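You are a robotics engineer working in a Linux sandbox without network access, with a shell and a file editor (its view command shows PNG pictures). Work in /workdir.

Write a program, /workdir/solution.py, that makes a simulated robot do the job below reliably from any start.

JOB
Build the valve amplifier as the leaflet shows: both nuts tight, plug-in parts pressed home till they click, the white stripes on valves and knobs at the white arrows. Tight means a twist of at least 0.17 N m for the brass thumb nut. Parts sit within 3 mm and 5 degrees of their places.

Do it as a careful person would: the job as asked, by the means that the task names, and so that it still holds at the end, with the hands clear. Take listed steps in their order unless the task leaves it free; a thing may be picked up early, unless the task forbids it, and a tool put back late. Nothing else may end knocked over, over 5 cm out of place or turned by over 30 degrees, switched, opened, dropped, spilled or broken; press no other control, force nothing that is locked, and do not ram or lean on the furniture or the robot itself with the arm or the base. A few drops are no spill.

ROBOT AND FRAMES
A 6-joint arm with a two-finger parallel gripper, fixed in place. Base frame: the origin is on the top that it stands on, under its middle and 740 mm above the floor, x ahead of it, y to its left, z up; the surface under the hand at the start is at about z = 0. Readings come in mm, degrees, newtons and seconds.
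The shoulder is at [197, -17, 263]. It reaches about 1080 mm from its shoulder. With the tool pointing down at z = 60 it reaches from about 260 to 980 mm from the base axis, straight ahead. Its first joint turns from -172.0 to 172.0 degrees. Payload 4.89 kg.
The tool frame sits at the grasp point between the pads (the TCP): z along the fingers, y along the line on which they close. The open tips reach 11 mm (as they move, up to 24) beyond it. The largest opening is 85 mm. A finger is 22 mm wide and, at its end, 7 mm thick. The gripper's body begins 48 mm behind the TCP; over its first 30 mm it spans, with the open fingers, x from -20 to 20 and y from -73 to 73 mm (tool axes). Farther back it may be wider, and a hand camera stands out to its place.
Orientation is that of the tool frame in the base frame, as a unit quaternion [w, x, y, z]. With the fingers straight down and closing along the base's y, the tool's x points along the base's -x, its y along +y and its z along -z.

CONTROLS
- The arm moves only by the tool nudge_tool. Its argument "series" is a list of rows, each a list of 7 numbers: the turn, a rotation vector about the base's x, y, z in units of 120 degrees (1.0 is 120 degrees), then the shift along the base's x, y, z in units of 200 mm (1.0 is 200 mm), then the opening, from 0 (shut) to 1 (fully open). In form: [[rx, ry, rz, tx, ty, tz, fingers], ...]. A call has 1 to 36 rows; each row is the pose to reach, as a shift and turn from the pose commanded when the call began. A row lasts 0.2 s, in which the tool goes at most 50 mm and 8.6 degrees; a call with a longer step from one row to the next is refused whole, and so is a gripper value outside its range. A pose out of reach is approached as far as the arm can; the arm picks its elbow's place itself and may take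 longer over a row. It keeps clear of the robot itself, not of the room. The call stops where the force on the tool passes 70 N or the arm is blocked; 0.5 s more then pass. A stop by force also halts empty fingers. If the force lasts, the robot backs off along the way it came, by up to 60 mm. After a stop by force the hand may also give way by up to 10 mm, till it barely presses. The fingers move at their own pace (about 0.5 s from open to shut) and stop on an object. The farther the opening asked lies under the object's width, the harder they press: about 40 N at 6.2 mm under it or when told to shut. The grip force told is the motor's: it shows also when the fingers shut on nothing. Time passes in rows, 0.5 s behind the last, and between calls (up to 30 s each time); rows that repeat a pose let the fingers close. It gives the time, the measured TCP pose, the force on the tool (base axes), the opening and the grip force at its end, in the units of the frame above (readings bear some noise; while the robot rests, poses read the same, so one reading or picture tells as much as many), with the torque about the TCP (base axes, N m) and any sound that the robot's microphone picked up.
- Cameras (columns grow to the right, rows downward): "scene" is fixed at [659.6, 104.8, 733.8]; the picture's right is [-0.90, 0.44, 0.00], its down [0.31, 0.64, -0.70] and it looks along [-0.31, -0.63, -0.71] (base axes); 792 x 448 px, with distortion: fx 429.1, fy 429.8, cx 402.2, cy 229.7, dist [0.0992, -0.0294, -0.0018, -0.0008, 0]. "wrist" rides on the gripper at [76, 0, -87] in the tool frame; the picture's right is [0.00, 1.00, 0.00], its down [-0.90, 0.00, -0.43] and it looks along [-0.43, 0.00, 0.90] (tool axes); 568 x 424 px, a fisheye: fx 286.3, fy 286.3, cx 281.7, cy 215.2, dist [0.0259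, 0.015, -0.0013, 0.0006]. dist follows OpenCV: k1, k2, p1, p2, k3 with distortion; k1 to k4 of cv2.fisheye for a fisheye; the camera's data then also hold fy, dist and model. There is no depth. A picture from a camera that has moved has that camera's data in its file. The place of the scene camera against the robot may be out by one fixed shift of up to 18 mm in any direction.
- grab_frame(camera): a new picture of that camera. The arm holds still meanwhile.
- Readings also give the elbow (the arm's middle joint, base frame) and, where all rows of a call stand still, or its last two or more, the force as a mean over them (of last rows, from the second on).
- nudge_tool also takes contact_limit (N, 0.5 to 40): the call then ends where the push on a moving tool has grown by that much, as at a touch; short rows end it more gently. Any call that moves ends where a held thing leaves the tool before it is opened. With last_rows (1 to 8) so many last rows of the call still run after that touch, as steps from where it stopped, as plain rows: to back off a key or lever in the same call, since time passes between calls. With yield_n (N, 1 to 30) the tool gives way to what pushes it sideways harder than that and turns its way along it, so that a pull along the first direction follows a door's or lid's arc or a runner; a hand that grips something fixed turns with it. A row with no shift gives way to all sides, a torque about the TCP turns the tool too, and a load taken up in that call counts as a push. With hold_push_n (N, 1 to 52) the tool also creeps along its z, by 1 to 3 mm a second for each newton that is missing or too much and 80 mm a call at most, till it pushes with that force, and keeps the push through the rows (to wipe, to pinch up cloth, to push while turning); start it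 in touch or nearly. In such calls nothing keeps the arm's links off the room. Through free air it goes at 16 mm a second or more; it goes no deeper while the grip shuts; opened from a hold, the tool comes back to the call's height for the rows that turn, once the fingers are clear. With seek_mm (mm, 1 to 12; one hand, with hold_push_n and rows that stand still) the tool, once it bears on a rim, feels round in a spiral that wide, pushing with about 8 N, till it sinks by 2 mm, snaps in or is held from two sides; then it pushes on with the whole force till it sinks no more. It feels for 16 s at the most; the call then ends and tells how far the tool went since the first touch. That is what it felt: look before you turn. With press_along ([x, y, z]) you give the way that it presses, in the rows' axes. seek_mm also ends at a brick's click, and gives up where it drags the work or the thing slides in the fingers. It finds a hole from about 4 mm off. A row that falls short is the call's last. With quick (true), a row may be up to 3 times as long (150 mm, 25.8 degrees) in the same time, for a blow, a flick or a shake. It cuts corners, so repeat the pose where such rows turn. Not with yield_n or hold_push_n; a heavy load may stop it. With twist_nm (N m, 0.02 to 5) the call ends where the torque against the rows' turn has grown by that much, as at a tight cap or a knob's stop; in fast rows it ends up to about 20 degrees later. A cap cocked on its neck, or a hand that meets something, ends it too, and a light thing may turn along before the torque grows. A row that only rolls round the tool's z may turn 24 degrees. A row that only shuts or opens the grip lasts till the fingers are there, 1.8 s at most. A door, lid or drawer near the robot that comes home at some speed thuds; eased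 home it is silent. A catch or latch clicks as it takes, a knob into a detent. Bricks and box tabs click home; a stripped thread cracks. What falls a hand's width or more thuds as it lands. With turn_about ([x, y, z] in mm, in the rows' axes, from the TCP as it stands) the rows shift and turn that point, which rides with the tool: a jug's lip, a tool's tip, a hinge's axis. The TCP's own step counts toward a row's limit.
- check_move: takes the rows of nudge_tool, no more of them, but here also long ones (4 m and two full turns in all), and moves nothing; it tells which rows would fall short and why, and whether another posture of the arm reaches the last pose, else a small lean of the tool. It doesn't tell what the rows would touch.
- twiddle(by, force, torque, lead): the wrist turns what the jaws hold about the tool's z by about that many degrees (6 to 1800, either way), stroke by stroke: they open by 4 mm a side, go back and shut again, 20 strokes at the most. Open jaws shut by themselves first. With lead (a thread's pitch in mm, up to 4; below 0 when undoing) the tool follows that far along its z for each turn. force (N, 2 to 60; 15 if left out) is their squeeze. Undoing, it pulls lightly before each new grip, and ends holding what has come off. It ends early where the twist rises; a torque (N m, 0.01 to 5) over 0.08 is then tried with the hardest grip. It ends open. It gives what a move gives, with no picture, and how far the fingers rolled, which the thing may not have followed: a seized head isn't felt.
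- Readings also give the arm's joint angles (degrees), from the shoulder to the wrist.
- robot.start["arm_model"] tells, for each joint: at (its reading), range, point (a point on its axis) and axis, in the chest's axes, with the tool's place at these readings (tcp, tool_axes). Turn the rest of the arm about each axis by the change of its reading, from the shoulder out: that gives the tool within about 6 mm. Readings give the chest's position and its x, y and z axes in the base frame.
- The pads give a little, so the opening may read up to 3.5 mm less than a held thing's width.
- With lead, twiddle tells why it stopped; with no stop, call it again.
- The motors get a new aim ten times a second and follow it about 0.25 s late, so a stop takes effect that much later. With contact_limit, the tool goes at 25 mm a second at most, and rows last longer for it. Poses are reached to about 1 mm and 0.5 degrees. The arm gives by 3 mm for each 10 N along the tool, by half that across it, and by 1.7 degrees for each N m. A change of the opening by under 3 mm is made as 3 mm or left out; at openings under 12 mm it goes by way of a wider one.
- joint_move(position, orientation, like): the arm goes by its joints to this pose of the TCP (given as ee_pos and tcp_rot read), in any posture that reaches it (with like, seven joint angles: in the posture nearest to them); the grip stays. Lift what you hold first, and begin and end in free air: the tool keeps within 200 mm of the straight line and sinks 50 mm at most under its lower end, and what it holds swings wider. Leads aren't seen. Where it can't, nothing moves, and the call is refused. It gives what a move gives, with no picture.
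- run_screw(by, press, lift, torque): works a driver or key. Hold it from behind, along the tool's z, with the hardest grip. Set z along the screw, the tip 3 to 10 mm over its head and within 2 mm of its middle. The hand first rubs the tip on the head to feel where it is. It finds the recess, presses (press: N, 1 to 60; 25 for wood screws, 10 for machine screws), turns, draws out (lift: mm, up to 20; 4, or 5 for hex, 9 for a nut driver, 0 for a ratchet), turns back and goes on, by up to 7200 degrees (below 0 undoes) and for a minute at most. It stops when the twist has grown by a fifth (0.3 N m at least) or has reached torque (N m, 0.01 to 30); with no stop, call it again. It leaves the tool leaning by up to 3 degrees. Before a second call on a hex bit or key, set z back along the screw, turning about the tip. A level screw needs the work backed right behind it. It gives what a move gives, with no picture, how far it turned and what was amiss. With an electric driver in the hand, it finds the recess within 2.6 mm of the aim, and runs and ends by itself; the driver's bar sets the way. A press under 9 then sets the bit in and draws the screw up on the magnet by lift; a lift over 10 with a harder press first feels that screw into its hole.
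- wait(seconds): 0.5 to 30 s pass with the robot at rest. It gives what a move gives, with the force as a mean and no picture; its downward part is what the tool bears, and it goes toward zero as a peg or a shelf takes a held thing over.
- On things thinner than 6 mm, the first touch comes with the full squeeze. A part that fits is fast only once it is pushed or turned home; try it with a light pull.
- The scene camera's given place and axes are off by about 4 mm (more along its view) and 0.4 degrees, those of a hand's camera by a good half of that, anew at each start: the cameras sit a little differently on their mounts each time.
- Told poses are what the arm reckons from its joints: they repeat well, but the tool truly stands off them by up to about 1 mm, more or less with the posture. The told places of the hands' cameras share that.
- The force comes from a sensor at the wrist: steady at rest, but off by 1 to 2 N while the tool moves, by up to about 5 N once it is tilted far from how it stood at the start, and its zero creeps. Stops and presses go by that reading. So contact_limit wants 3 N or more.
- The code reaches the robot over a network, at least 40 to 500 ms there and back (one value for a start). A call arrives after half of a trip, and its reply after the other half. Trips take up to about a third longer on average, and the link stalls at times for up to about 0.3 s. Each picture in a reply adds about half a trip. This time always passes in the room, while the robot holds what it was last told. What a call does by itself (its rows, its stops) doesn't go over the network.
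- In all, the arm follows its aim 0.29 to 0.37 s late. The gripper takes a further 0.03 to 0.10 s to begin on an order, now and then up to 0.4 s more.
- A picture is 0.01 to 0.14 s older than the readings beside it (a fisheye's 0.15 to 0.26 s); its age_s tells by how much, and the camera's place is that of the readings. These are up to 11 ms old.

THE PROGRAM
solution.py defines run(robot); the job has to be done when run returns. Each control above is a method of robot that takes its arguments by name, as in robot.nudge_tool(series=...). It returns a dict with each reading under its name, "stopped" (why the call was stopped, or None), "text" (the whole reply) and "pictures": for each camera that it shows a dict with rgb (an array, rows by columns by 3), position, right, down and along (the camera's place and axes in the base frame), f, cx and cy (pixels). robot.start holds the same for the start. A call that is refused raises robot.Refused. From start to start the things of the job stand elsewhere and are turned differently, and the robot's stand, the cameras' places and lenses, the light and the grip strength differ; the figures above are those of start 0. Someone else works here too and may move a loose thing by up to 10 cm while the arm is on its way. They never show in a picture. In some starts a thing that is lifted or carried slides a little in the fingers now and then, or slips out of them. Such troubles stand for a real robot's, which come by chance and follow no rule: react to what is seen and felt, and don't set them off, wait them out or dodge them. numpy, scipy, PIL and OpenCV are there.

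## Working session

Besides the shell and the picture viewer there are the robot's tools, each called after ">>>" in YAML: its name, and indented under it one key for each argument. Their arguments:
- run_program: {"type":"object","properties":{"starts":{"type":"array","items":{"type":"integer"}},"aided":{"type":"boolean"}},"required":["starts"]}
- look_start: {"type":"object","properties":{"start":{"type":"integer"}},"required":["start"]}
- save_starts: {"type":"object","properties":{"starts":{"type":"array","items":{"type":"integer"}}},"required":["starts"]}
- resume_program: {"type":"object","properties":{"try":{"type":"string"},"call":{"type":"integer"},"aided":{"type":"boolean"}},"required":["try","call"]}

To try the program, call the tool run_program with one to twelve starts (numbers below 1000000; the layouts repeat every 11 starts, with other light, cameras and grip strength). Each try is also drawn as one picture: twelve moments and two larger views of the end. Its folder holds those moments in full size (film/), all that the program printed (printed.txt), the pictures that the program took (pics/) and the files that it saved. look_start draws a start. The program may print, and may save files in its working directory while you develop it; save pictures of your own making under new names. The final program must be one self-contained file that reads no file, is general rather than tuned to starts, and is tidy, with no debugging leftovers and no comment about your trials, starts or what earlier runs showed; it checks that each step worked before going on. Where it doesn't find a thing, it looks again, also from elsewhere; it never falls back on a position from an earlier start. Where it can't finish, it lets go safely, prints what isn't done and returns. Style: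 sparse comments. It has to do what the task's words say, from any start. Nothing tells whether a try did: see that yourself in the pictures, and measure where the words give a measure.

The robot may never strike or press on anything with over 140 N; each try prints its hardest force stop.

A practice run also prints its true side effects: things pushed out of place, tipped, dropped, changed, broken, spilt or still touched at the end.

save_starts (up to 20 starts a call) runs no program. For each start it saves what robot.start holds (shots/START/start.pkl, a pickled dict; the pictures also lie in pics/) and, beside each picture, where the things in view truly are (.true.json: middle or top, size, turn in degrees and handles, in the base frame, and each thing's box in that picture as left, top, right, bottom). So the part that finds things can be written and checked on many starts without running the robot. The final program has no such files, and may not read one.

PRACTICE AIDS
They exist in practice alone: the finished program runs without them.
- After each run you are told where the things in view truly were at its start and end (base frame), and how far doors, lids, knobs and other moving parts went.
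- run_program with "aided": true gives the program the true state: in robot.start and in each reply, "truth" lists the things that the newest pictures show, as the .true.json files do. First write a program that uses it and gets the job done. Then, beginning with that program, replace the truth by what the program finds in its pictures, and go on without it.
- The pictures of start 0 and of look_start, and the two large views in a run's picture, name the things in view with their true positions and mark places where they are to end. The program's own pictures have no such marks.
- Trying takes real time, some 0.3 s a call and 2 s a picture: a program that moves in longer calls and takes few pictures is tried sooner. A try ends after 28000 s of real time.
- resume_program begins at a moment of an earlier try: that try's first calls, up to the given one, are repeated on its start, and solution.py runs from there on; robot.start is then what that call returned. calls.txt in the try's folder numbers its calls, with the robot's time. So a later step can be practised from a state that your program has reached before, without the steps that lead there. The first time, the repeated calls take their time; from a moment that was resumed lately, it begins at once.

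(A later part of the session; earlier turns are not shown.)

```bash
cd /workdir; grep -v '^$' runs/013_start0/printed.txt | cut -c1-230 | head -150
```

```text
42s #29 stock 18 <ring  [  89.4 -858.2   14. ] s5.8 T[-0.4  0.2  0. ]> <ring  [ 190.2 -965.6   14. ] s5.8 T[-0.2  0.6  0. ]> <capac [ 367.6 -869.    22.5] s6.0 T[-0.6  1.   0.5]> <capac [ 220.3 -876.5   22.5] s6.0 T[-1.3  0.5  0.5
92s #41 chassis [ 371.65 -627.52    0.  ] -176.79 0.88 [ 0.98  0.7   1.61 -0.    0.11  0.  ]
97s #43 study <ring  [  89.7 -858.1   14. ] s5.8 T[-0.7  0.1  0. ]> 5.63 0.77 None
97s #43 plan True 0.11 [90.  0.  0.  0.  6.  0.] 13 [ 269.61 -683.32   58.  ] [-97.    66.95  47.42 114.37  90.    -7.  ] [-83.75  43.93  84.47 128.39  90.   -26.96]
103s #47 near <ring  [  89.2 -857.7   14. ] s5.8 T[-0.2 -0.3 -0. ]> [-0.51  0.48  0.  ] 5.40 0.72
113s #53 grip 55.80 [ 0.8 -0.1 -0.2] [ 0.21 -0.14  0.24]
117s #56 hold <ring  [  89.3 -857.7  143.4] s5.8 T[-0.3 -0.3  0.6]> seen [ 0.23  0.1  -0.22] [ 0. -0.  0.] 0.78 None
121s #59 hold <ring  [ 270.1 -683.6  123.2] s5.8 T[-0.1  0.6 -0.2]> seen [-0.18  0.32 -0.34] [ 0.01 -0.    0.  ] 0.68 None
121s #59 local [0.02 0.45 0.  ] 0.82
129s #62   at [-0.36  0.26 -0.1 ] [ 0.2 -0.5 -2.4]  stopped in row 19: the force on the tool changed by as much as was ask
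129s #62   at [-0.36  0.26 -0.1 ] [ 0.2 -0.5 -2.4]  stopped in row 19: the force on the tool changed by as much as was ask
129s #62   at [-0.36  0.26 -0.1 ] [ 0.2 -0.5 -2.4]  stopped in row 19: the force on the tool changed by as much as was ask
129s #62 IN ring transformer 0.10 
134s #66 after <ring  [ 269.8 -683.1   72.4] s0.0 T[ 0.2  0.1 -0.4]> [0.14 0.24 0.39] 0.73 7.21
137s #68 study <ring  [ 190.2 -964.9   14. ] s5.6 T[-0.2 -0.1  0. ]> 5.48 0.80 None
137s #68 plan True 4.07 [ 90.   -20.     4.     0.     8.39   0.  ] 13 [ 479.28 -671.57   58.  ] [-90.25  77.79  31.8  129.59  89.92  -0.23] [-65.49  48.65  83.33 150.72  97.14  20.12]
141s #72 near <ring  [ 189.9 -965.3   14. ] s5.6 T[ 0.1  0.3 -0. ]> [-0.34 -0.33  0.  ] 5.43 0.65
151s #78 grip 55.40 [-1.5 -1.   2.8] [-0.17 -0.07  0.46]
155s #81 hold <ring  [ 190.  -965.6  144. ] s5.6 T[-0.   0.6  0. ]> seen [ 0.02  0.41 -0.07] [ 0.01  0.   -0.01] 0.69 None
160s #84 hold <ring  [ 479.  -672.2  122.4] s5.6 T[-0.   1.2 -0.4]> seen [ 0.3   0.34 -0.15] [ 0.01 -0.   -0.  ] 0.76 None
160s #84 local [-0.16  0.04  0.06] 0.77
168s #87   at [-0.34  0.37 -0.3 ] [-0.2 -1.1 -1.5]  stopped in row 19: the force on the tool changed by as much as was ask
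168s #87   at [-0.34  0.37 -0.3 ] [-0.2 -1.1 -1.5]  stopped in row 19: the force on the tool changed by as much as was ask
168s #87   at [-0.34  0.37 -0.3 ] [-0.2 -1.1 -1.5]  stopped in row 19: the force on the tool changed by as much as was ask
168s #87 IN ring transformer 0.40 
173s #91 after <ring  [ 479.7 -671.2   71.8] s0.0 T[-0.7  0.2  0.2]> [ 0.39  0.34 -0.22] 0.75 6.07
176s #93 study <clamp [ 140.2 -522.4    5.5] s6.7 T[-0.2  0.4  0.5]> 6.62 0.94 None
176s #93 plan True 0.03 [90.   0.   0.   0.   3.4  0. ] 13 [ 269.61 -683.32   86.  ] [-95.96  33.22 119.71 152.92  90.    -5.96] [-83.75  41.5   83.66 125.17  90.     3.04]
181s #97 near <clamp [ 140.2 -522.     5.5] s6.7 T[-0.2 -0.   0.5]> [0.03 0.41 0.  ] 5.81 0.53
190s #103 grip 20.30 [ 0.8 -0.3  2.4] [-0.64  0.1   0.28]
194s #105 SETBACK the clamp plate slipped out clock: 193.8
ee_pos: [139.6, -521.8, 128.4]
tcp_rot: [0.001, 0.706, 0.708, 0.0]
contact_force: [-0.1, 0.2, -0.6]
ft_torque: [0.0, -0.01, -0.03]
opening: 0.0
gripper_force: 31.6
joint angles: [-96.1, 20.4, 0.0, 117.6, 137.9, 89.9, -6.3]
elbow: [50.9, -148.0, 662.0]
joints allow a turn about the tool's z of: [180.0, -160.0]
chest position: [-0.0, -0.1, 262.9]
chest axes: [[1.0, 0.0, 0.0], [0.0, 1.0, 0.0], [0.0, 0.0, 1.0]]
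stopped in row 4: the held thing left the tool; the commanded pose is now the measured one
215s #115 hunt clamp plate [ 139.6 -521.8  128.4] <clamp [ 112.7 -644.9    5.5] s6.8 T[-0.7  0.9  0.5]> <clamp [ 139.9 -522.4    5.5] s6.9 T[-0.9  0.4  0.5]>
217s #117 study <clamp [ 139.8 -522.6    5.5] s7.1 T[-0.8  0.6  0.5]> 6.94 0.98 None
217s #117 plan True 0.03 [90.   0.   0.   0.   3.4  0. ] 13 [ 269.61 -683.32   86.  ] [-96.    33.23 119.68 152.91  90.    -6.  ] [-83.75  41.5   83.66 125.17  90.     3.04]
225s #121 near <clamp [ 139.4 -522.4    5.5] s7.1 T[-0.4  0.4  0.5]> [-0.35  0.21  0.  ] 5.98 0.57
234s #127 grip 20.30 [ 0.2 -0.3  0. ] [-0.32 -0.28  0.08]
238s #130 hold <clamp [ 139.3 -521.8  135.9] s7.1 T[ 0.7 -0.2  0.1]> seen [-0.33  0.3   0.  ] [ 0.01 -0.    0.  ] 0.47 None
242s #133 hold <clamp [ 269.9 -683.2  114.8] s7.1 T[0.1 0.2 0.2]> seen [-0.41 -0.35  0.  ] [ 0.01 -0.    0.  ] 0.60 None
242s #133 local [ 0.16 -0.15  0.  ] 0.83
248s #136   at [-0.42  0.45 -0.1 ] [ 0.  -0.1  0.4]  stopped in row 10: the force on the tool changed by as much as was ask
248s #136   at [-0.42  0.45 -0.1 ] [ 0.  -0.1  0.4]  stopped in row 10: the force on the tool changed by as much as was ask
248s #136   at [-0.42  0.45 -0.1 ] [ 0.  -0.1  0.4]  stopped in row 10: the force on the tool changed by as much as was ask
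248s #136 IN clamp plate 0.10 
252s #140 after <clamp [ 269.9 -683.6   92.4] s0.0 T[ 0.1 -0.4 -0.4]> [ 0.26 -0.26  0.86] 0.56 0.00
255s #142 study <clamp [ 112.7 -644.5    5.5] s6.5 T[-0.7  0.5  0.5]> 6.44 0.96 None
255s #142 plan True 0.04 [90.   0.   0.   0.   3.4  0. ] 13 [ 479.28 -671.57   86.  ] [-97.28  42.63  98.73 141.36  90.    -7.28] [-67.77  50.89  65.71 116.61  90.     4.02]
259s #146 near <clamp [ 112.3 -644.5    5.5] s6.5 T[-0.3  0.5  0.5]> [-0.39  0.01  0.  ] 6.08 0.52
268s #152 grip 20.30 [ 0.1 -0.5 -0.2] [-0.03  0.27 -0.02]
272s #155 hold <clamp [ 112.1 -644.6  135.5] s6.5 T[-0.1  0.6 -0.5]> seen [-0.    0.33 -0.03] [0.01 0.   0.  ] 0.45 None
277s #158 hold <clamp [ 479.1 -672.4  114.7] s6.5 T[-0.1  0.4 -2.7] t1> seen [1.6  0.38 0.06] [-0.01  0.    0.  ] 0.49 None
277s #158 local [ 0.16 -0.   -0.  ] 0.73
283s #161   at [-0.05 -0.44 -3.2 ] [ 0.3 -0.4  0.9]  stopped in row 10: the force on the tool changed by as much as was ask
285s #162   at [-0.18 -0.37 -3.2 ] [ 0.8 -0.5  1.1]  stopped in row 5: the force on the tool changed by as much as was aske
285s #162   at [-0.18 -0.37 -3.2 ] [ 0.8 -0.5  1.1]  stopped in row 5: the force on the tool changed by as much as was aske
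285s #162 IN clamp plate 3.20 
289s #166 after <clamp [ 479.4 -671.8   92.1] s0.0 T[-0.4 -0.2 -0.1]> [ 0.08 -0.22  0.62] 0.55 0.00
291s #168 study <thumb [ 429.2 -784.3    7. ] s5.7 T[-0.2  0.3 -0. ]> 5.76 0.90 None
291s #168 plan True 0.11 [105.   0.   0.   0.   4.   0.] 13 [ 269.61 -683.32   97.  ] [-73.68  68.2   44.44 112.63  90.     1.32] [-83.75  40.62  83.27 123.89  90.     3.04]
296s #172 near <thumb [ 428.8 -783.7    7. ] s5.7 T[ 0.2 -0.3 -0. ]> [-0.43  0.54  0.  ] 4.80 0.63
305s #178 grip 25.00 [ 0.  -0.2  0.3] [-0.27  0.04  0.1 ]
308s #180 SETBACK the thumb nut slipped out clock: 308.2
ee_pos: [428.6, -783.4, 145.4]
tcp_rot: [-0.001, 0.608, 0.794, 0.0]
contact_force: [-0.3, -0.3, -0.1]
ft_torque: [0.06, -0.03, -0.02]
opening: 0.0
gripper_force: 31.7
joint angles: [-73.7, 61.1, 0.0, 40.8, 101.8, 90.1, 1.3]
elbow: [171.0, -355.1, 468.0]
joints allow a turn about the tool's z of: [170.0, -170.0]
chest position: [-0.0, -0.1, 262.9]
chest axes: [[1.0, 0.0, 0.0], [0.0, 1.0, 0.0], [0.0, 0.0, 1.0]]
stopped in row 5: the held thing left the tool; the commanded pose is now the measured one
326s #190 hunt thumb nut [ 428.6 -783.4  145.4] <thumb [ 238.9 -785.8    7. ] s6.7 T[-0.9  0.8  0. ]> <thumb [ 478.  -794.2    7. ] s5.7 T[-0.   0.2  0. ]>
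329s #192 study <thumb [ 478. -794.    7.] s5.4 T[ 0. -0. -0.]> 5.49 0.94 None
329s #192 plan True 0.18 [105.   0.   0.   0.   4.   0.] 13 [ 269.61 -683.32   97.  ] [-70.82  74.61  31.04 105.65  90.     4.18] [-83.75  40.62  83.27 123.89  90.     3.04]
335s #196 near <thumb [ 477.9 -793.8    7. ] s5.4 T[ 0.1 -0.2 -0. ]> [-0.05  0.2   0.  ] 4.88 0.67
343s #201 grip 25.40 [ 0.1  0.1 -0.5] [ 0.55 -0.03 -0.6 ]
347s #204 hold <thumb [ 478.3 -793.9  136.7] s5.4 T[-0.3 -0.1  0.3] t2> seen [ 0.01  0.04 -0.09] [ 0.01 -0.    0.  ] 0.57 None
351s #207 hold <thumb [ 270.1 -684.1  116.2] s5.4 T[-0.1  0.1 -0.2] t2> seen [ 0.17  0.04 -0.12] [ 0. -0. -0.] 0.51 None
351s #207 local [ 0.14 -0.09 -0.  ] 0.81
356s #210   at [ 0.11 -0.51 -5.4 ] [-0.3 -0.1  0.5]  stopped in row 5: the force on the tool changed by as much as was aske
356s #210   at [ 0.11 -0.51 -5.4 ] [-0.3 -0.1  0.5]  stopped in row 5: the force on the tool changed by as much as was aske
361s #211 SEEK
361s #211   at [ 0.41 -0.6  -5.2 ] [ 0.2 -1.6  0.9]  stopped in row 6: it sank and bears again, or is held from two sides; 
361s #211 SETBACK the thumb nut does not go in clock: 360.7
ee_pos: [269.0, -683.1, 129.5]
tcp_rot: [0.008, 0.686, 0.727, -0.005]
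contact_force: [0.2, -1.6, 0.9]
mean force: [-1.79, 0.56, 6.91]
ft_torque: [0.01, -0.01, 0.0]
opening: 25.0
gripper_force: 39.1
joint angles: [-83.8, 39.9, 0.0, 84.2, 125.1, 89.8, 2.9]
elbow: [95.9, -270.1, 588.8]
joints allow a turn about the tool's z of: [170.0, -170.0]
the tool went since the first touch: [-0.2, 0.3, -0.1]
chest position: [-0.0, -0.1, 262.9]
chest axes: [[1.0, 0.0, 0.0], [0.0, 1.0, 0.0], [0.0, 0.0, 1.0]]
stopped in row 6: it sank and bears again, or is held from two sides; the commanded pose is now the measured one
362s #213 hold <thumb [ 269.3 -683.3  137.3] s5.4 T[-0.3  0.3 -0.3]> seen [ 0.18  0.28 -0.07] [-0.  0.  0.] 0.59 None
368s #216 hold <thumb [ 451.9 -388.    20.6] s5.4 T[0.1 0.  0.4] t1> seen [-0.33  0.19 -0.06] [-0.  0.  0.] 0.55 None
368s #216 local [-0. -0.  0.] None
374s #219 set down 0.10 [ 0.2 -0.2 -0.1]
380s #224 study <thumb [ 452.2 -387.8    7. ] s5.5 T[-0.2 -0.2 -0. ]> 5.51 0.81 None
380s #224 plan True 0.11 [120.   0.   0.   0.   4.   0.] 13 [ 269.61 -683.32   97.  ] [-58.74  34.86 115.8  150.66  90.     1.26] [-83.75  40.62  83.27 123.89  90.     3.04]
385s #228 near <thumb [ 452.2 -387.7    7. ] s5.5 T[-0.2 -0.3 -0. ]> [0.   0.07 0.  ] 5.35 0.60
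394s #234 grip 25.40 [ 0.2 -0.2 -0.6] [-0.45  0.53 -0.4 ]
398s #237 hold <thumb [ 452.9 -388.3  137.5] s5.5 T[-0.9  0.3  0.5] t1> seen [ 0.66  0.15 -0.06] [ 0. -0. -0.] 0.57 None
403s #240 hold <thumb [ 269.9 -683.2  115.7] s5.5 T[0.1 1.2 0.3] t2> seen [ 0.46  0.39 -0.09] [ 0.01 -0.    0.  ] 0.64 None
403s #240 local [ 1.75 -0.64 -0.  ] 0.80
408s #243   at [ 0.67 -0.83 -5.5 ] [-0.5 -0.2 -0.8]  stopped in row 5: the force on the tool changed by as much as was aske
408s #243   at [ 0.67 -0.83 -5.5 ] [-0.5 -0.2 -0.8]  stopped in row 5: the force on the tool changed by as much as was aske
413s #244 SEEK
413s #244   at [ 0.88 -0.92 -5.4 ] [ 0.2 -1.4 -0.1]  stopped in row 6: it sank and bears again, or is held from two sides; 
413s #244 SETBACK the thumb nut does not go in clock: 412.8
ee_pos: [268.6, -681.8, 129.9]
tcp_rot: [0.006, 0.688, 0.726, -0.004]
contact_force: [0.2, -1.4, -0.1]
mean force: [-1.97, 0.26, 6.63]
ft_torque: [0.02, -0.01, -0.01]
opening: 25.0
gripper_force: 39.8
joint angles: [-83.9, 39.8, 0.0, 84.2, 124.8, 89.9, 3.0]
elbow: [96.1, -270.1, 590.0]
joints allow a turn about the tool's z of: [170.0, -170.0]
the tool went since the first touch: [-0.1, 0.3, -0.1]
chest position: [-0.0, -0.1, 262.9]
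chest axes: [[1.0, 0.0, 0.0], [0.0, 1.0, 0.0], [0.0, 0.0, 1.0]]
stopped in row 6: it sank and bears again, or is held from two sides; the commanded pose is now the measured one
414s #246 hold <thumb [ 268.6 -683.1  137.5] s5.5 T[ 0.4  1.1 -0.5]> seen [ 0.96  0.13 -0.07] [ 0. -0. -0.] 0.57 None
420s #249 hold <thumb [ 451.8 -387.9   21.5] s5.5 T[-0.8  0.9 -0.5]> seen [ 0.68  0.31 -0.04] [ 0. -0.  0.] 0.56 None
420s #249 local [-0. -0.  0.] None
426s #252 set down 0.19 [ 0.6 -0.1 -0.1]
433s #257 study <thumb [ 451.5 -387.2    7. ] s5.7 T[-0.5  0.2  0. ]> 5.71 0.88 None
433s #257 plan True 0.11 [120.   0.   0.   0.   4.   0.] 13 [ 269.61 -683.32   97.  ] [-58.77  34.8  115.95 150.75  90.     1.23] [-83.75  40.62  83.27 123.89  90.     3.04]
438s #261 near <thumb [ 451.5 -387.     7. ] s5.7 T[-0.5 -0.  -0. ]> [0.02 0.21 0.  ] 5.47 0.62
447s #267 grip 25.00 [-0.4 -0.2 -1. ] [-0.04  0.37  0.1 ]
```

```bash
cd /workdir; ls; ls runs | tail -5; wc -l src/*.py dev/*.py; cat mk.sh
```

```text
dev
mk.sh
pics
runs
shots
solution.py
src
start0
011_start6
011_start7
012_start0
012_start1
013_start0
   140 src/a_geo.py
    83 src/b_kin.py
   120 src/c_arm.py
    90 src/d_view.py
    80 src/e_chassis.py
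   108 src/f_kinds.py
    39 src/g_colour.py
   132 src/h_bench.py
   233 src/i_find.py
    58 src/j_measure.py
   200 src/k_plan.py
   310 src/m_job.py
    25 dev/ba0.py
    43 dev/ba1.py
    19 dev/ba2.py
    51 dev/base.py
    49 dev/exp.py
    29 dev/geo.py
    14 dev/kin.py
    42 dev/lib.py
    12 dev/mont.py
    13 dev/orc.py
    32 dev/orc2.py
    27 dev/orc3.py
    16 dev/t1.py
    20 dev/t2.py
    12 dev/t3.py
    34 dev/t4.py
    27 dev/t5.py
    21 dev/t6.py
    17 dev/z_calib.py
    36 dev/z_dev.py
    39 dev/z_survey_test.py
  2171 total
#!/bin/sh
cd /workdir
if [ "$1" = final ]; then cat src/[a-y]_*.py | grep -v '#dbg$' > solution.py; else cat src/[a-y]_*.py dev/z_dev.py > solution.py; fi
python3 -c "import solution" && wc -l solution.py
```

```bash
cd /workdir; cat src/m_job.py
```

```text
# ---------------------------------------------------------------- the job

SLIDE, TUMBLE = np.array([5, 5, 0.01, 0.01, 0.01, 0.01]), np.array([5, 5, 3, 5, 5, 5])


class Builder:
    def __init__(self, robot):
        self.robot, self.arm, self.bench = robot, Arm(robot), None
        self.overview, self.held, self.grasp = [], None, None

    # ------------------------------------------------------------ looking

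    def obstacles(self):
        return self.bench.obstacles() + [below(TALLEST)]

    def survey(self, chassis, count, obstacles):
        poses = survey_poses(chassis, count, obstacles, self.overview)
        self.arm.asked = 85
        while poses:
            nearest = np.argmin([norm((joints(pose) - joints(self.arm.pose)) * [2, 1, 1, 1, 1, 1]) for pose in poses])
            with suppress(Setback):
                self.arm.travel(poses.pop(nearest), obstacles)
            self.overview.append(self.arm.look())

    def look_at(self, target, slant, distance, earlier=(), side=None, without=None):
        self.arm.asked = 85
        for _ in range(3):
            pose = viewpoint(self.arm, self.bench.obstacles(without), target, slant, distance, earlier, side)
            with suppress(Setback):
                self.arm.travel(pose, self.obstacles())
                break
            log('look failed', pose.p, self.arm.text)  #dbg
            self.arm.failed.append(pose)
        return self.arm.look()

    def sight(self, view, without=None):
        sight = Sight(view, self.bench)
        sight.claim([part for part in self.bench.parts + self.bench.fitted if part is not without])
        return sight

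    def get_bearings(self):
        arm = self.arm
        arm.line(Frame([*arm.pose.p[:2], max(345, arm.pose.p[2])], arm.pose.R))
        chassis, score = spot_chassis([View(self.robot.start['pictures']['scene'])])
        self.survey(chassis, 14, [below(275), Walls([(*SHOULDER[:2], 260), (*chassis.p[:2], 500)])])
        nearest = sorted(self.overview, key=lambda view: between(unit(chassis.p - view.eye.p), view.eye.axis))
        chassis, score = spot_chassis(nearest[:4])
        chassis, _ = fit_chassis(chassis, self.overview, (5, 3))
        chassis, share = fit_chassis(chassis, self.overview, (3, 2, 1.5), calibrate=True)
        self.bench = Bench(chassis, self.overview)
        take_stock(self.bench, [Sight(view, self.bench) for view in self.overview], BY_PLAINNESS)
        log('stock', len(self.bench.parts), *[show(part) for part in self.bench.parts])  #dbg
        self.measure_chassis()

    def measure_chassis(self):
        views = []
        for slant, distance in ((18, 165), (18, 165), (18, 165), (18, 165), (40, 190), (40, 190)):
            views.append(self.look_at(self.bench.chassis.world([0, -5, 70]), slant, distance, views))
        chassis, share = fit_chassis(self.bench.chassis, views + self.overview, (4, 2, 1.5), calibrate=True)
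        log('chassis', chassis.p, bearing(chassis.R[:, 0]), share, View.mount)  #dbg
        self.bench.chassis = chassis

    def hunt(self, kind, near=None):
        """Looks for a missing part round the place where it was, or all over the table."""
        views = []
        if near is None:
            self.survey(self.bench.chassis, 7, self.bench.obstacles() + [below(200)])
        else:
            for _ in range(3):
                views.append(self.look_at(near * [1, 1, 0], 28, 310, views))
        take_stock(self.bench, [Sight(view, self.bench) for view in views or self.overview], [kind], True, near, 210)
        log('hunt', kind.name, near, *[show(part) for part in self.bench.parts if part.kind is kind])  #dbg

    def study(self, part):
        """The part as it shows from close by, or None where it isn't there."""
        kind, sights, views, seen = part.kind, [], [], part
        for _ in range(5):
            slant = 46 if kind.domed and kind.stripe and part.upright else 27
            views.append(self.look_at(seen.middle, slant, 190, views, without=part))
            sight = self.sight(views[-1], part)
            guess = refine([seen], self.bench, sights + [sight], 2.5, not part.upright)[0]
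            if rating(guess, [sight]) < LIKELY:
                log('study misses', show(guess), rating(guess, [sight]))  #dbg
                if len(views) - len(sights) > 1:
                    return None
                continue
            sights.append(sight)
            good = [sight.view for sight in sights]
            seen, share = trace(tell_apart(guess, sights), good, SLIDE if part.upright else TUMBLE, (3, 1.5))
            if kind.stripe and part.upright:
                seen.stripe = find_stripe(seen, good)
            log('study', show(seen), rating(guess, [sight]), share, None if seen.stripe is None else bearing(seen.stripe))  #dbg
            if seen.stripe is not None or len(sights) >= (3 if not part.upright else 5 if kind.stripe else 1):
                break
        return seen

    def locate(self, kind):
        bench = self.bench
        for _ in range(7):
            loose = [part for part in bench.parts if part.kind is kind]
            if not loose:
                self.hunt(kind)
                continue
            part = min(loose, key=lambda part: norm(part.middle - self.arm.pose.p) + 500 * (not part.upright))
            seen = self.study(part)
            bench.parts.remove(part)
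            if seen is None:
                self.hunt(kind, part.middle)
                continue
            bench.parts.append(seen)
            if seen.kind is kind:
                return seen
        raise Setback(f'no {kind.name} in sight')

    # ------------------------------------------------------------ handling

    def plan(self, part, seat, staged):
        """A grasp that the arm can reach, the place to bring the part to, and whether that is its seat."""
        arm, bench = self.arm, self.bench
        for _ in range(8):
            ready = part.upright and (part.stripe is not None or not part.kind.stripe)
            straight = plan_direct(arm, bench, part, seat) if ready else (np.inf, None, None)
            aside = plan_staging(arm, bench, part) if straight[0] > 5 + 10 * staged else (np.inf, None, None)
            direct = straight[0] < aside[0] + 4
            cost, grasp, place = straight if direct else aside
            if grasp is None:
                break
            log('plan', direct, cost, grasp.rows, grasp.gap, place.p, joints(part.frame @ grasp.tools), joints(place @ grasp.tools))  #dbg
            if arm.reaches(approach(part.frame @ grasp.tools, grasp, bench.skyline(part.middle)), self.obstacles()):
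                return grasp, place, direct
            arm.failed += [part.frame @ grasp.tools] * 2
        raise Setback(f'no way to take the {part.kind.name}')

    def pick(self, part, grasp):
        arm, kind, bench = self.arm, part.kind, self.bench
        over, near, tool = approach(part.frame @ grasp.tools, grasp, bench.skyline(part.middle))
        arm.asked = grasp.opening
        arm.travel(over, self.obstacles())
        self.grasp = grasp
        arm.line(near, 25)
        arm.arrive(near)
        view = arm.look()
        seen, share = trace(part, [view], SLIDE / 2, (3, 1.5))
        score = rating(seen, [self.sight(view, part)])
        log('near', show(seen), seen.foot - part.foot, score, share)  #dbg
        if score < LIKELY - 0.8:
            raise Setback(f'the {kind.name} has been moved')
        if part.upright:
            part.foot = seen.foot
        _, near, tool = approach(part.frame @ grasp.tools, grasp, 0)
        arm.settle(near)
        if arm.feel(tool, 6, 5) > 2.5:
            arm.failed.append(tool)
            raise Setback('the fingers met something')
        arm.settle(tool)
        arm.grip(kind.width - 3 if kind is RING else 0)
        log('grip', arm.opening, arm.force, arm.pose.p - tool.p)  #dbg
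        held = part.moved(arm.pose.inverse())
        held = held.moved(Frame([0, 0, 0], swing(held.axis, unit(held.axis * [1, 0, 1]))))
        held.foot[1] = 0
        if not self.grips(kind):
            arm.failed.append(tool)
            raise Setback(f'the grip on the {kind.name} is wrong')
        bench.parts.remove(part)
        self.held, arm.load = held, load_balls(held)
        arm.line(arm.pose.shifted(20 * Z), 6, rest=0)
        self.check_hold()
        arm.line(lifted(arm.pose, bench.skyline(part.middle), arm.load), 25)
        self.check_hold()

    def grips(self, kind):
        return abs(self.arm.opening - kind.width) < (1.8 if kind is RING else 3.2)

    def check_hold(self):
        if not self.grips(self.held.kind):
            raise Setback(f'the {self.held.kind.name} slipped out')

    def measure_hold(self, view):
        """The held part's pose in the hand as this view shows it."""
        seen, share = trace(self.held.moved(view.tool), [view], np.array([2, 1, 0.3, 0.1, 1, 0.01]), (3, 1.5), view.tool.R)
        stripe = find_stripe(seen, [view]) if seen.kind.stripe and seen.stripe is not None else None
        log('hold', show(self.held.moved(view.tool)), 'seen', seen.moved(view.tool.inverse()).foot - self.held.foot, view.tool.R.T @ seen.axis - self.held.axis, share, None if stripe is None else np.cross(seen.stripe, stripe) @ seen.axis * 57)  #dbg
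        return seen.moved(view.tool.inverse()), share

    def tool_for(self, place):
        """The tool pose that puts the held part at that frame."""
        wanted = place @ self.grasp.tools
        R = swing(wanted.R @ self.held.axis, place.axis) @ wanted.R
        if self.held.stripe is not None and place.axis[2] > 0.99 and place.p[2] > 30:
            R = turn(Z, bearing(place.R[:, 0]) - bearing(R @ self.held.stripe)) @ R
        return Frame(place.p - R @ self.held.foot, R)

    def carry(self, place, gap):
        """Brings the held part that far above a place."""
        arm = self.arm
        first, share = self.measure_hold(arm.look())
        arm.travel(lifted(self.tool_for(place).shifted(gap * Z), self.bench.skyline(place.p), arm.load), self.obstacles())
        self.check_hold()
        arm.line(self.tool_for(place).shifted(gap * Z), 20)
        self.check_hold()
        arm.arrive(self.tool_for(place).shifted(gap * Z))
        view = arm.look()
        second, share = self.measure_hold(view)
        local, share = fit_chassis(self.bench.chassis, [view], (3, 1.5), covers=[solid for part in self.bench.fitted + [self.held.moved(view.tool)] for solid in part.solids()])  #dbg
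        log('local', view.tool.R.T @ (local.world(self.bench.chassis.local(place.p)) - place.p), share)  #dbg
        arm.settle(self.tool_for(place).shifted(gap * Z))

    def let_go(self):
        arm, grasp = self.arm, self.grasp
        arm.relax()
        self.held = arm.load = self.grasp = None
        arm.grip(grasp.opening)
        over, near, _ = approach(arm.pose, grasp, self.bench.skyline(arm.pose.p))
        arm.line(near, 12, rest=0)
        arm.line(over, 25)

    def set_down(self, place):
        self.carry(place, 14)
        left = self.arm.feel(self.tool_for(place).shifted(-7 * Z), 3.5, 2)
        log('set down', left - 7, self.arm.force)  #dbg
        self.bench.parts.append(Part(self.held.kind, place.p, place.axis))
        self.let_go()

    def insert(self, seat):
        arm, kind = self.arm, self.held.kind
        self.carry(seat, kind.mouth + 6)
        goal, arm.heard = self.tool_for(seat), ''

        def left():
            log('  at', goal.R.T @ (arm.pose.p - goal.p), arm.force, arm.heard, str(arm.stopped)[:70])  #dbg
            return arm.pose.p[2] - goal.p[2]

        arm.feel(goal.shifted(-2 * Z), 4, 3)
        if left() > 1.5 and kind is not NUT:
            arm.feel(goal.shifted(-4 * Z), 10, 2)
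        if left() > kind.mouth - (1.0 if kind is NUT else 2.5) and kind is not RING:
            arm.send(np.zeros((6, 3)), np.zeros((6, 3)), hold_push_n=8, seek_mm=3.5, press_along=[0, 0, -1])
            log('SEEK')  #dbg
            arm.relax()
            self.check_hold()
            if left() > kind.mouth - (1.0 if kind is NUT else 2.5):
                raise Setback(f'the {kind.name} does not go in')
        if kind is NUT:
            self.tighten()
        elif kind.clicks:
            for force in (27, 38):
                if 'snap' not in arm.heard:
                    arm.feel(arm.pose.shifted(-(left() + 3 + 0.32 * force) * Z), force, 1.2)
        log('IN', kind.name, left(), arm.heard)  #dbg
        self.let_go()

    def tighten(self):
        arm = self.arm
        for _ in range(2):
            arm.note(self.robot.twiddle(by=1800, lead=1.0, torque=0.23, force=15))
            log('twiddle', arm.text)  #dbg
            if arm.stopped:
                break

    def recover(self):
        """Gets the hand empty and clear after a setback."""
        arm, held = self.arm, self.held
        if held and self.grips(held.kind):
            with suppress(Setback):
                arm.relax()
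                arm.line(lifted(arm.pose, self.bench.skyline(arm.pose.p), arm.load), 12)
                place = plan_aside(arm, self.bench, None, self.grasp)[1]
                if place:
                    self.set_down(place)
        held, where = self.held, arm.pose.p
        if self.grasp:
            self.let_go()
        if held:
            self.hunt(held.kind, where)

    def fit(self, kind, spot):
        bench, staged = self.bench, 0
        for _ in range(7):
            try:
                part = self.locate(kind)
                seat = bench.chassis @ Frame(spot, turn(Z, -90.0))
                grasp, place, direct = self.plan(part, seat, staged)
                self.pick(part, grasp)
                if direct:
                    self.insert(place)
                    bench.fitted.append(Part(kind, seat.p))
                    view = self.arm.look()  #dbg
                    seen, share = trace(bench.fitted[-1], [view], np.array([0.3, 0.3, 3, 0.1, 0.1, 0.1]), (4, 2))  #dbg
                    log('after', show(seen), seen.foot - seat.p, share, rating(seen, [self.sight(view, bench.fitted[-1])]))  #dbg
                    return
                self.set_down(place)
                staged += 1
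            except Setback as setback:
                log('SETBACK', setback, self.arm.text)  #dbg
                self.recover()
        raise Setback(f'the {kind.name} is not fitted')

    def build(self):
        self.get_bearings()
        for kind in STEPS:
            for spot in kind.seats:
                self.fit(kind, spot)


def run(robot):
    builder = Builder(robot)
    try:
        builder.build()
    except Setback as setback:
        print(f'Not finished: {setback}.')
```

```bash
cd /workdir; cat src/a_geo.py src/b_kin.py src/c_arm.py
```

```text
"""Builds the valve amplifier in the order of its leaflet."""
from contextlib import suppress

import cv2
import numpy as np
from scipy import ndimage
from scipy.optimize import least_squares
from scipy.spatial.transform import Rotation

X, Y, Z = np.eye(3)


# ---------------------------------------------------------------- geometry

def norm(v):
    return np.linalg.norm(v, axis=-1)


def unit(v):
    v = np.asarray(v, float)
    return v / (norm(v)[..., None] + 1e-12)


def dot(a, b):
    return (a * b).sum(-1)


def wrap(degrees):
    return (degrees + 180) % 360 - 180


def heading(degrees):
    a = np.radians(degrees)
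    return np.stack([np.cos(a), np.sin(a), 0 * a], -1)


def bearing(v):
    return np.degrees(np.arctan2(v[..., 1], v[..., 0]))


def between(a, b):
    return np.degrees(np.arccos(np.clip(dot(a, b), -1, 1)))


def turn(axis, degrees):
    vector = np.radians(degrees)[..., None] * axis
    return Rotation.from_rotvec(vector.reshape(-1, 3)).as_matrix().reshape(vector.shape[:-1] + (3, 3))


def swing(a, b):
    """The smallest rotation that takes direction a to b."""
    axis = np.cross(a, b)
    return turn(unit(axis) if norm(axis) > 1e-9 else X, between(a, b))


def rotvec(R):
    return Rotation.from_matrix(R).as_rotvec(degrees=True)


def apply(R, v):
    return (R @ np.asarray(v, float)[..., None])[..., 0]


def downward(yaw, pitch=0.0):
    """Tool axes with the camera on the side `yaw`; pitch tips the fingers toward that side."""
    return turn(Z, yaw) @ np.diag([1.0, -1.0, -1.0]) @ turn(Y, pitch)


def grid(*axes):
    return [a.ravel() for a in np.meshgrid(*[np.asarray(a, float) for a in axes], indexing='ij')]


class Frame:
    """One or many rigid poses."""

    def __init__(self, p, R=np.eye(3)):
        self.p, self.R = np.asarray(p, float), np.asarray(R, float)

    def __matmul__(self, other):
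        return Frame(self.p + apply(self.R, other.p), self.R @ other.R)

    def __getitem__(self, i):
        return Frame(self.p[i], self.R[i])

    def inverse(self):
        back = np.swapaxes(self.R, -1, -2)
        return Frame(-apply(back, self.p), back)

    def shifted(self, by):
        p = self.p + by
        return Frame(p, np.broadcast_to(self.R, p.shape[:-1] + (3, 3)))

    def world(self, points):
        return np.asarray(points, float) @ np.swapaxes(self.R, -1, -2) + (self.p if self.p.ndim == 1 else self.p[..., None, :])

    def local(self, points):
        return (points - self.p) @ self.R

    @property
    def axis(self):
        return self.R[..., 2]


class Box:
    def __init__(self, frame, low, high):
        self.frame, self.middle, self.half = frame, np.add(low, high) / 2, np.subtract(high, low) / 2

    def distance(self, points):
        d = np.abs(self.frame.local(points) - self.middle) - self.half
        return norm(np.maximum(d, 0)) + np.minimum(d.max(-1), 0)

    def hit_by(self, origin, rays):
        start, way = self.frame.local(origin) - self.middle, rays @ self.frame.R + 1e-9
        a, b = (-self.half - start) / way, (self.half - start) / way
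        enter, leave = np.minimum(a, b).max(-1), np.maximum(a, b).min(-1)
        return np.where((enter < leave) & (enter > 0), enter, np.inf)


class Drum:
    def __init__(self, frame, radius, low, high):
        self.frame, self.radius, self.middle, self.half = frame, radius, (low + high) / 2, (high - low) / 2

    def distance(self, points):
        q = self.frame.local(points)
        a, b = np.hypot(q[..., 0], q[..., 1]) - self.radius, np.abs(q[..., 2] - self.middle) - self.half
        return np.hypot(np.maximum(a, 0), np.maximum(b, 0)) + np.minimum(np.maximum(a, b), 0)


class Walls:
    """Whatever lies outside the convex hull of some circles (x, y, radius) that are known to be in the room."""

    def __init__(self, circles):
        circles = np.array(circles, float)
        self.normals = heading(np.arange(0, 360, 20.0))
        self.limits = (circles[:, :2] @ self.normals[:, :2].T + circles[:, 2:]).max(0)

    def distance(self, points):
        return (self.limits - points @ self.normals.T).min(-1)


# ---------------------------------------------------------------- the arm's shape

SHOULDER = np.array([60.0, 0.0, 262.9])
UPPER_ARM, FOREARM, WRIST, HAND = 425.0, 392.0, 100.0, 242.0
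JOINT_RANGE = np.array([[-168, 168], [-10, 110], [9, 162], [-64, 271], [12, 168], [-172, 172]], float)
PEDESTAL = Box(Frame([0, 0, 0]), (-130, -215, 0), (148, 132, 105))
POST = Drum(Frame([-95, -168, 0]), 38, 0, 1200)
COLUMN = Drum(Frame([60, 0, 0]), 80, 0, 350)
CAMERA = Frame([75.7, 0, -88.3], np.array([[0, 1, 0], [-0.902, 0, -0.4317], [-0.4317, 0, 0.902]]).T)


def joints(tool):
    """Joint angles for tool poses, elbow up and wrist down."""
    t, x = tool.R[..., 2], tool.R[..., 0]
    centre = tool.p - HAND * t - SHOULDER
    q1 = np.arctan2(centre[..., 1], centre[..., 0]) - np.arcsin(np.clip(134 / norm(centre[..., :2]), -1, 1))
    out = heading(np.degrees(q1))
    lean = np.arctan2(-dot(t, out), -t[..., 2])
    link = np.cos(lean)[..., None] * out - np.sin(lean)[..., None] * Z
    a, b = dot(centre - WRIST * link, out), (centre - WRIST * link)[..., 2]
    q3 = np.arccos(np.clip((a * a + b * b - UPPER_ARM ** 2 - FOREARM ** 2) / (2 * UPPER_ARM * FOREARM), -1, 1))
    q2 = np.arctan2(a, b) - np.arctan2(FOREARM * np.sin(q3), UPPER_ARM + FOREARM * np.cos(q3))
    q5 = np.arccos(np.clip(dot(t, np.cross(Z, out)), -1, 1))
    q6 = np.arctan2(dot(x, np.cross(link, t)), -dot(x, link))
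    return np.degrees(np.stack([q1, q2, q3, q2 + q3 - lean, q5, q6], -1))


def skeleton(q):
    """Tool poses for joint angles, with the elbow, the three wrist points and the sideways direction."""
    _, q2, q3, q4, q5, q6 = np.moveaxis(np.radians(q)[..., None], -2, 0)
    out = heading(q[..., 0])
    side, lean = np.cross(Z, out), q2 + q3 - q4
    elbow = SHOULDER + UPPER_ARM * (np.sin(q2) * out + np.cos(q2) * Z)
    first = elbow + FOREARM * (np.sin(q2 + q3) * out + np.cos(q2 + q3) * Z) + 7 * side
    link = np.cos(lean) * out - np.sin(lean) * Z
    second = first + 127 * side
    third = second + WRIST * link
    t = np.sin(q5) * (-np.cos(lean) * Z - np.sin(lean) * out) + np.cos(q5) * side
    x = -np.cos(q6) * link + np.sin(q6) * np.cross(link, t)
    return Frame(third + HAND * t, np.stack([x, np.cross(t, x), t], -1)), elbow, first, second, third, side


def tip_reach(opening):
    return np.interp(opening, [0, 12, 25, 40, 55, 70, 85], [23.8, 24.3, 23.9, 22.6, 19.8, 16.2, 10.8])


def hand_balls(opening):
    """The hand as balls (x, y, z, radius) in the tool frame."""
    tip, y = tip_reach(opening), opening / 2
    half = [(x, y + 3.5, tip - z, 3.5) for x in (-7.5, 0, 7.5) for z in (3.5, 10, 17, 24, 31)]
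    half += [(x, y + 0.5, tip - 0.5, 0.5) for x in (-10.5, 10.5)] + [(x, y + 6.5, tip - 0.5, 0.5) for x in (-10.5, 10.5)]
    half += [(x, y + 10.5, tip - z, 3.5) for x in (-4, 4) for z in (17, 24, 31)]
    half += [(x, y + out, tip - z, 7) for x in (-6, 6) for out, z in ((8, 42), (17, 49), (25.5, 51))]
    knuckle = np.array([55 + opening / 12, -64 - opening * 0.27])
    half += [(x, *(knuckle * k + np.array([y + 25.5, tip - 51]) * (1 - k)), 8) for x in (-4, 4) for k in (0.25, 0.5, 0.75, 1)]
    half += [(x, (y + 8) * (1 - k) + 13 * k, (tip - 45) * (1 - k) - 78 * k, 7) for x in (-12, 12) for k in (0.1, 0.4)]
    half += [(x, out, -63, 15) for x in (-8, 8) for out in (6, 22)] + [(0, 42, -80, 13), (82, 10, -101, 19), (55, 8, -112, 16)]
    body = [(0, 0, -z, 41) for z in (110, 135, 165, 200)]
    return np.array(half + [(x, -y, z, r) for x, y, z, r in half] + body)


def clearance(tool, opening, obstacles, load=None):
    """For each pose: the room left by the obstacles, the room left by the robot itself, and the hand's lowest point."""
    q = joints(tool)
    reached, elbow, first, second, third, side = skeleton(q)
    balls = hand_balls(opening) if load is None else np.vstack([hand_balls(opening), load])
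    hand, size = tool.world(balls[:, :3]), balls[:, 3]
    wrist = np.stack([first, (first + second) / 2, second, (second + third) / 2, third], 1)
    links = np.stack([elbow + 138 * side] + [elbow + (first - elbow) * k for k in np.arange(0, 0.9, 0.14)], 1)
    arm, girth = np.concatenate([wrist, links], 1), np.array([70, 70, 70, 56, 56, 64, 64] + [54] * 6)

    def gap(things, centres, radii):
        return (np.min([thing.distance(centres) for thing in things], 0) - radii).min(-1)

    bulky = np.concatenate([hand[:, size > 15], wrist[:, 2:]], 1) - (SHOULDER + 138 * side)[:, None]
    way = unit(elbow - SHOULDER)[:, None]
    off = norm(bulky - np.clip(dot(bulky, way), 0, UPPER_ARM)[..., None] * way) - np.r_[size[size > 15], girth[2:5]]
    room = gap([PEDESTAL, *obstacles], np.concatenate([hand, arm], 1), np.r_[size, girth])
    ease = np.min([gap([POST, COLUMN], hand, size), gap([POST], arm, girth), gap([COLUMN], wrist, girth[:5]), off.min(-1) - 70], 0)
    inside = ((q > JOINT_RANGE[:, 0]) & (q < JOINT_RANGE[:, 1])).all(-1) & (norm(reached.p - tool.p) < 1)
    return np.array([room, np.where(inside, ease, -99.0), (hand[..., 2] - size).min(-1)])


# ---------------------------------------------------------------- moving

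class Setback(Exception):
    """A step didn't work; it may be tried again."""


class Arm:
    def __init__(self, robot):
        self.robot, self.asked, self.load, self.heard, self.failed = robot, 85.0, None, '', []
        self.note(robot.start)

    def note(self, reading):
        w, x, y, z = reading['tcp_rot']
        self.pose = Frame(reading['ee_pos'], Rotation.from_quat([x, y, z, w]).as_matrix())
        self.opening, self.force = reading['opening'], np.array(reading['contact_force'], float)
        self.stopped, self.text = reading['stopped'], reading['text']
        self.heard += str(reading.get('heard') or '')

    def send(self, turns, shifts, **options):
        rows = np.column_stack([np.divide(turns, 120), np.divide(shifts, 200), np.full(len(turns), self.asked / 85)])
        self.note(self.robot.nudge_tool(series=rows.tolist(), **options))

    def line(self, goal, step=45, rest=1, **options):
        way, twist = goal.p - self.pose.p, rotvec(goal.R @ self.pose.R.T)
        n = int(np.clip(np.ceil(max(norm(way) / step, norm(twist) / 8)), 1, 36 - rest))
        share = np.minimum(np.arange(1, n + 1 + rest) / n, 1)[:, None]
        self.send(twist * share, way * share, **options)

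    def arrive(self, goal, within=5):
        if norm(self.pose.p - goal.p) > within:
            self.failed.append(goal)
            raise Setback(f'the arm fell short ({self.stopped or "out of reach"})')

    def settle(self, goal):
        for _ in range(2):
            if norm(goal.p - self.pose.p) > 0.3 or norm(rotvec(goal.R @ self.pose.R.T)) > 0.4:
                self.line(goal)

    def feel(self, goal, force, step=4):
        """Moves toward the goal till it meets that force; gives the distance left."""
        way = unit(goal.p - self.pose.p)
        self.line(goal, step, contact_limit=force)
        return (goal.p - self.pose.p) @ way

    def relax(self):
        if norm(self.force) > 5:
            self.line(self.pose.shifted(self.force * [0.1, 0.1, 0.3]))

    def grip(self, opening):
        self.asked = float(np.clip(opening, 0, 85))
        self.line(self.pose, rest=2)

    def route(self, goal, obstacles):
        """Poses, one a row, from here to the goal by way of raised poses where the direct way is too tight."""
        ends = [joints(self.pose), joints(goal)]
        opening = self.asked if self.load is None else self.opening

        def room(poses):
            return clearance(poses, opening, obstacles, self.load)

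        def raised(q, pose, height):
            out = heading(q[0])
            straight = Frame([*pose.p[:2], max(height, pose.p[2])], pose.R)
            reach = np.clip(dot(pose.p - SHOULDER, out), 430, 760)
            level = Frame((SHOULDER + reach * out + 134 * np.cross(Z, out)) * [1, 1, 0] + height * Z, downward(q[0] + 180 - q[5]))
            return [joints(f) for f in (straight, level) if room(f[None]).min() > 0]

        vias = [[[]] + [[q] for height in (240, 330, 430) for q in raised(end, pose, height)] for end, pose in zip(ends, (self.pose, goal))]
        ways = [np.array([ends[0], *a, *b, ends[1]]) for a in vias[0] for b in vias[1]]
        ways.sort(key=lambda way: norm(np.diff(skeleton(way)[0].p, axis=0)).sum() + 20 * len(way))
        at_ends = room(skeleton(np.array(ends))[0])
        best = (-np.inf, None)
        for way in ways:
            poses = skeleton(np.concatenate([self.spread(a, b) for a, b in zip(way, way[1:])]))[0]
            wanted = np.minimum(*[at_ends[:, i, None] - 4 + 0.15 * norm(poses.p - end.p) for i, end in enumerate((self.pose, goal))])
            spare = (room(poses) - np.minimum(wanted, [[18], [5], [18]])).min()
            best = max(best, (spare, poses), key=lambda entry: entry[0])
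            if spare >= 0:
                break
        if best[0] < -12:
            self.failed.append(goal)
            raise Setback('no free way for the arm')
        return best[1]

    @staticmethod
    def spread(a, b):
        poses = skeleton(np.linspace(a, b, 41))[0]
        cost = np.maximum(norm(np.diff(poses.p, axis=0)) / 42, norm(rotvec(poses.R[1:] @ np.swapaxes(poses.R[:-1], 1, 2))) / 7.8)
        run = np.r_[0, np.cumsum(cost + 1e-6)]
        share = np.interp(np.linspace(0, run[-1], int(np.ceil(run[-1])) + 1)[1:], run, np.linspace(0, 1, 41))
        return a + (b - a) * share[:, None]

    def travel(self, goal, obstacles):
        poses, done = self.route(goal, obstacles), 0
        while done < len(poses.p):
            left = len(poses.p) - done
            rows = list(range(done, done + (left if left <= 21 else 18)))
            done = rows[-1] + 1
            part = poses[rows + rows[-1:]]
            self.send(rotvec(part.R @ self.pose.R.T), part.p - self.pose.p)
            self.arrive(part[-1], 6)

    def reaches(self, poses, obstacles):
        """Asks whether the arm could travel to the first of these poses and go on through the others."""
        try:
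            way = self.route(poses[0], obstacles)
        except Setback:
            return False
        poses = [way[i] for i in range(0, len(way.p), 1 + len(way.p) // 24)] + poses
        rows = [[*rotvec(pose.R @ self.pose.R.T) / 120, *(pose.p - self.pose.p) / 200, self.asked / 85] for pose in poses]
        return 'would fall short' not in self.robot.check_move(series=rows)['text']

    def shunned(self, poses):
        """How often a move to about these poses has failed."""
        return sum(((norm(poses.p - pose.p) < 40) * (dot(poses.R, pose.R).sum(-1) > 2.94) for pose in self.failed), np.zeros(len(poses.p)))

    def look(self):
        return View(self.robot.grab_frame(camera='wrist')['pictures']['wrist'], self.pose, self.opening)
```

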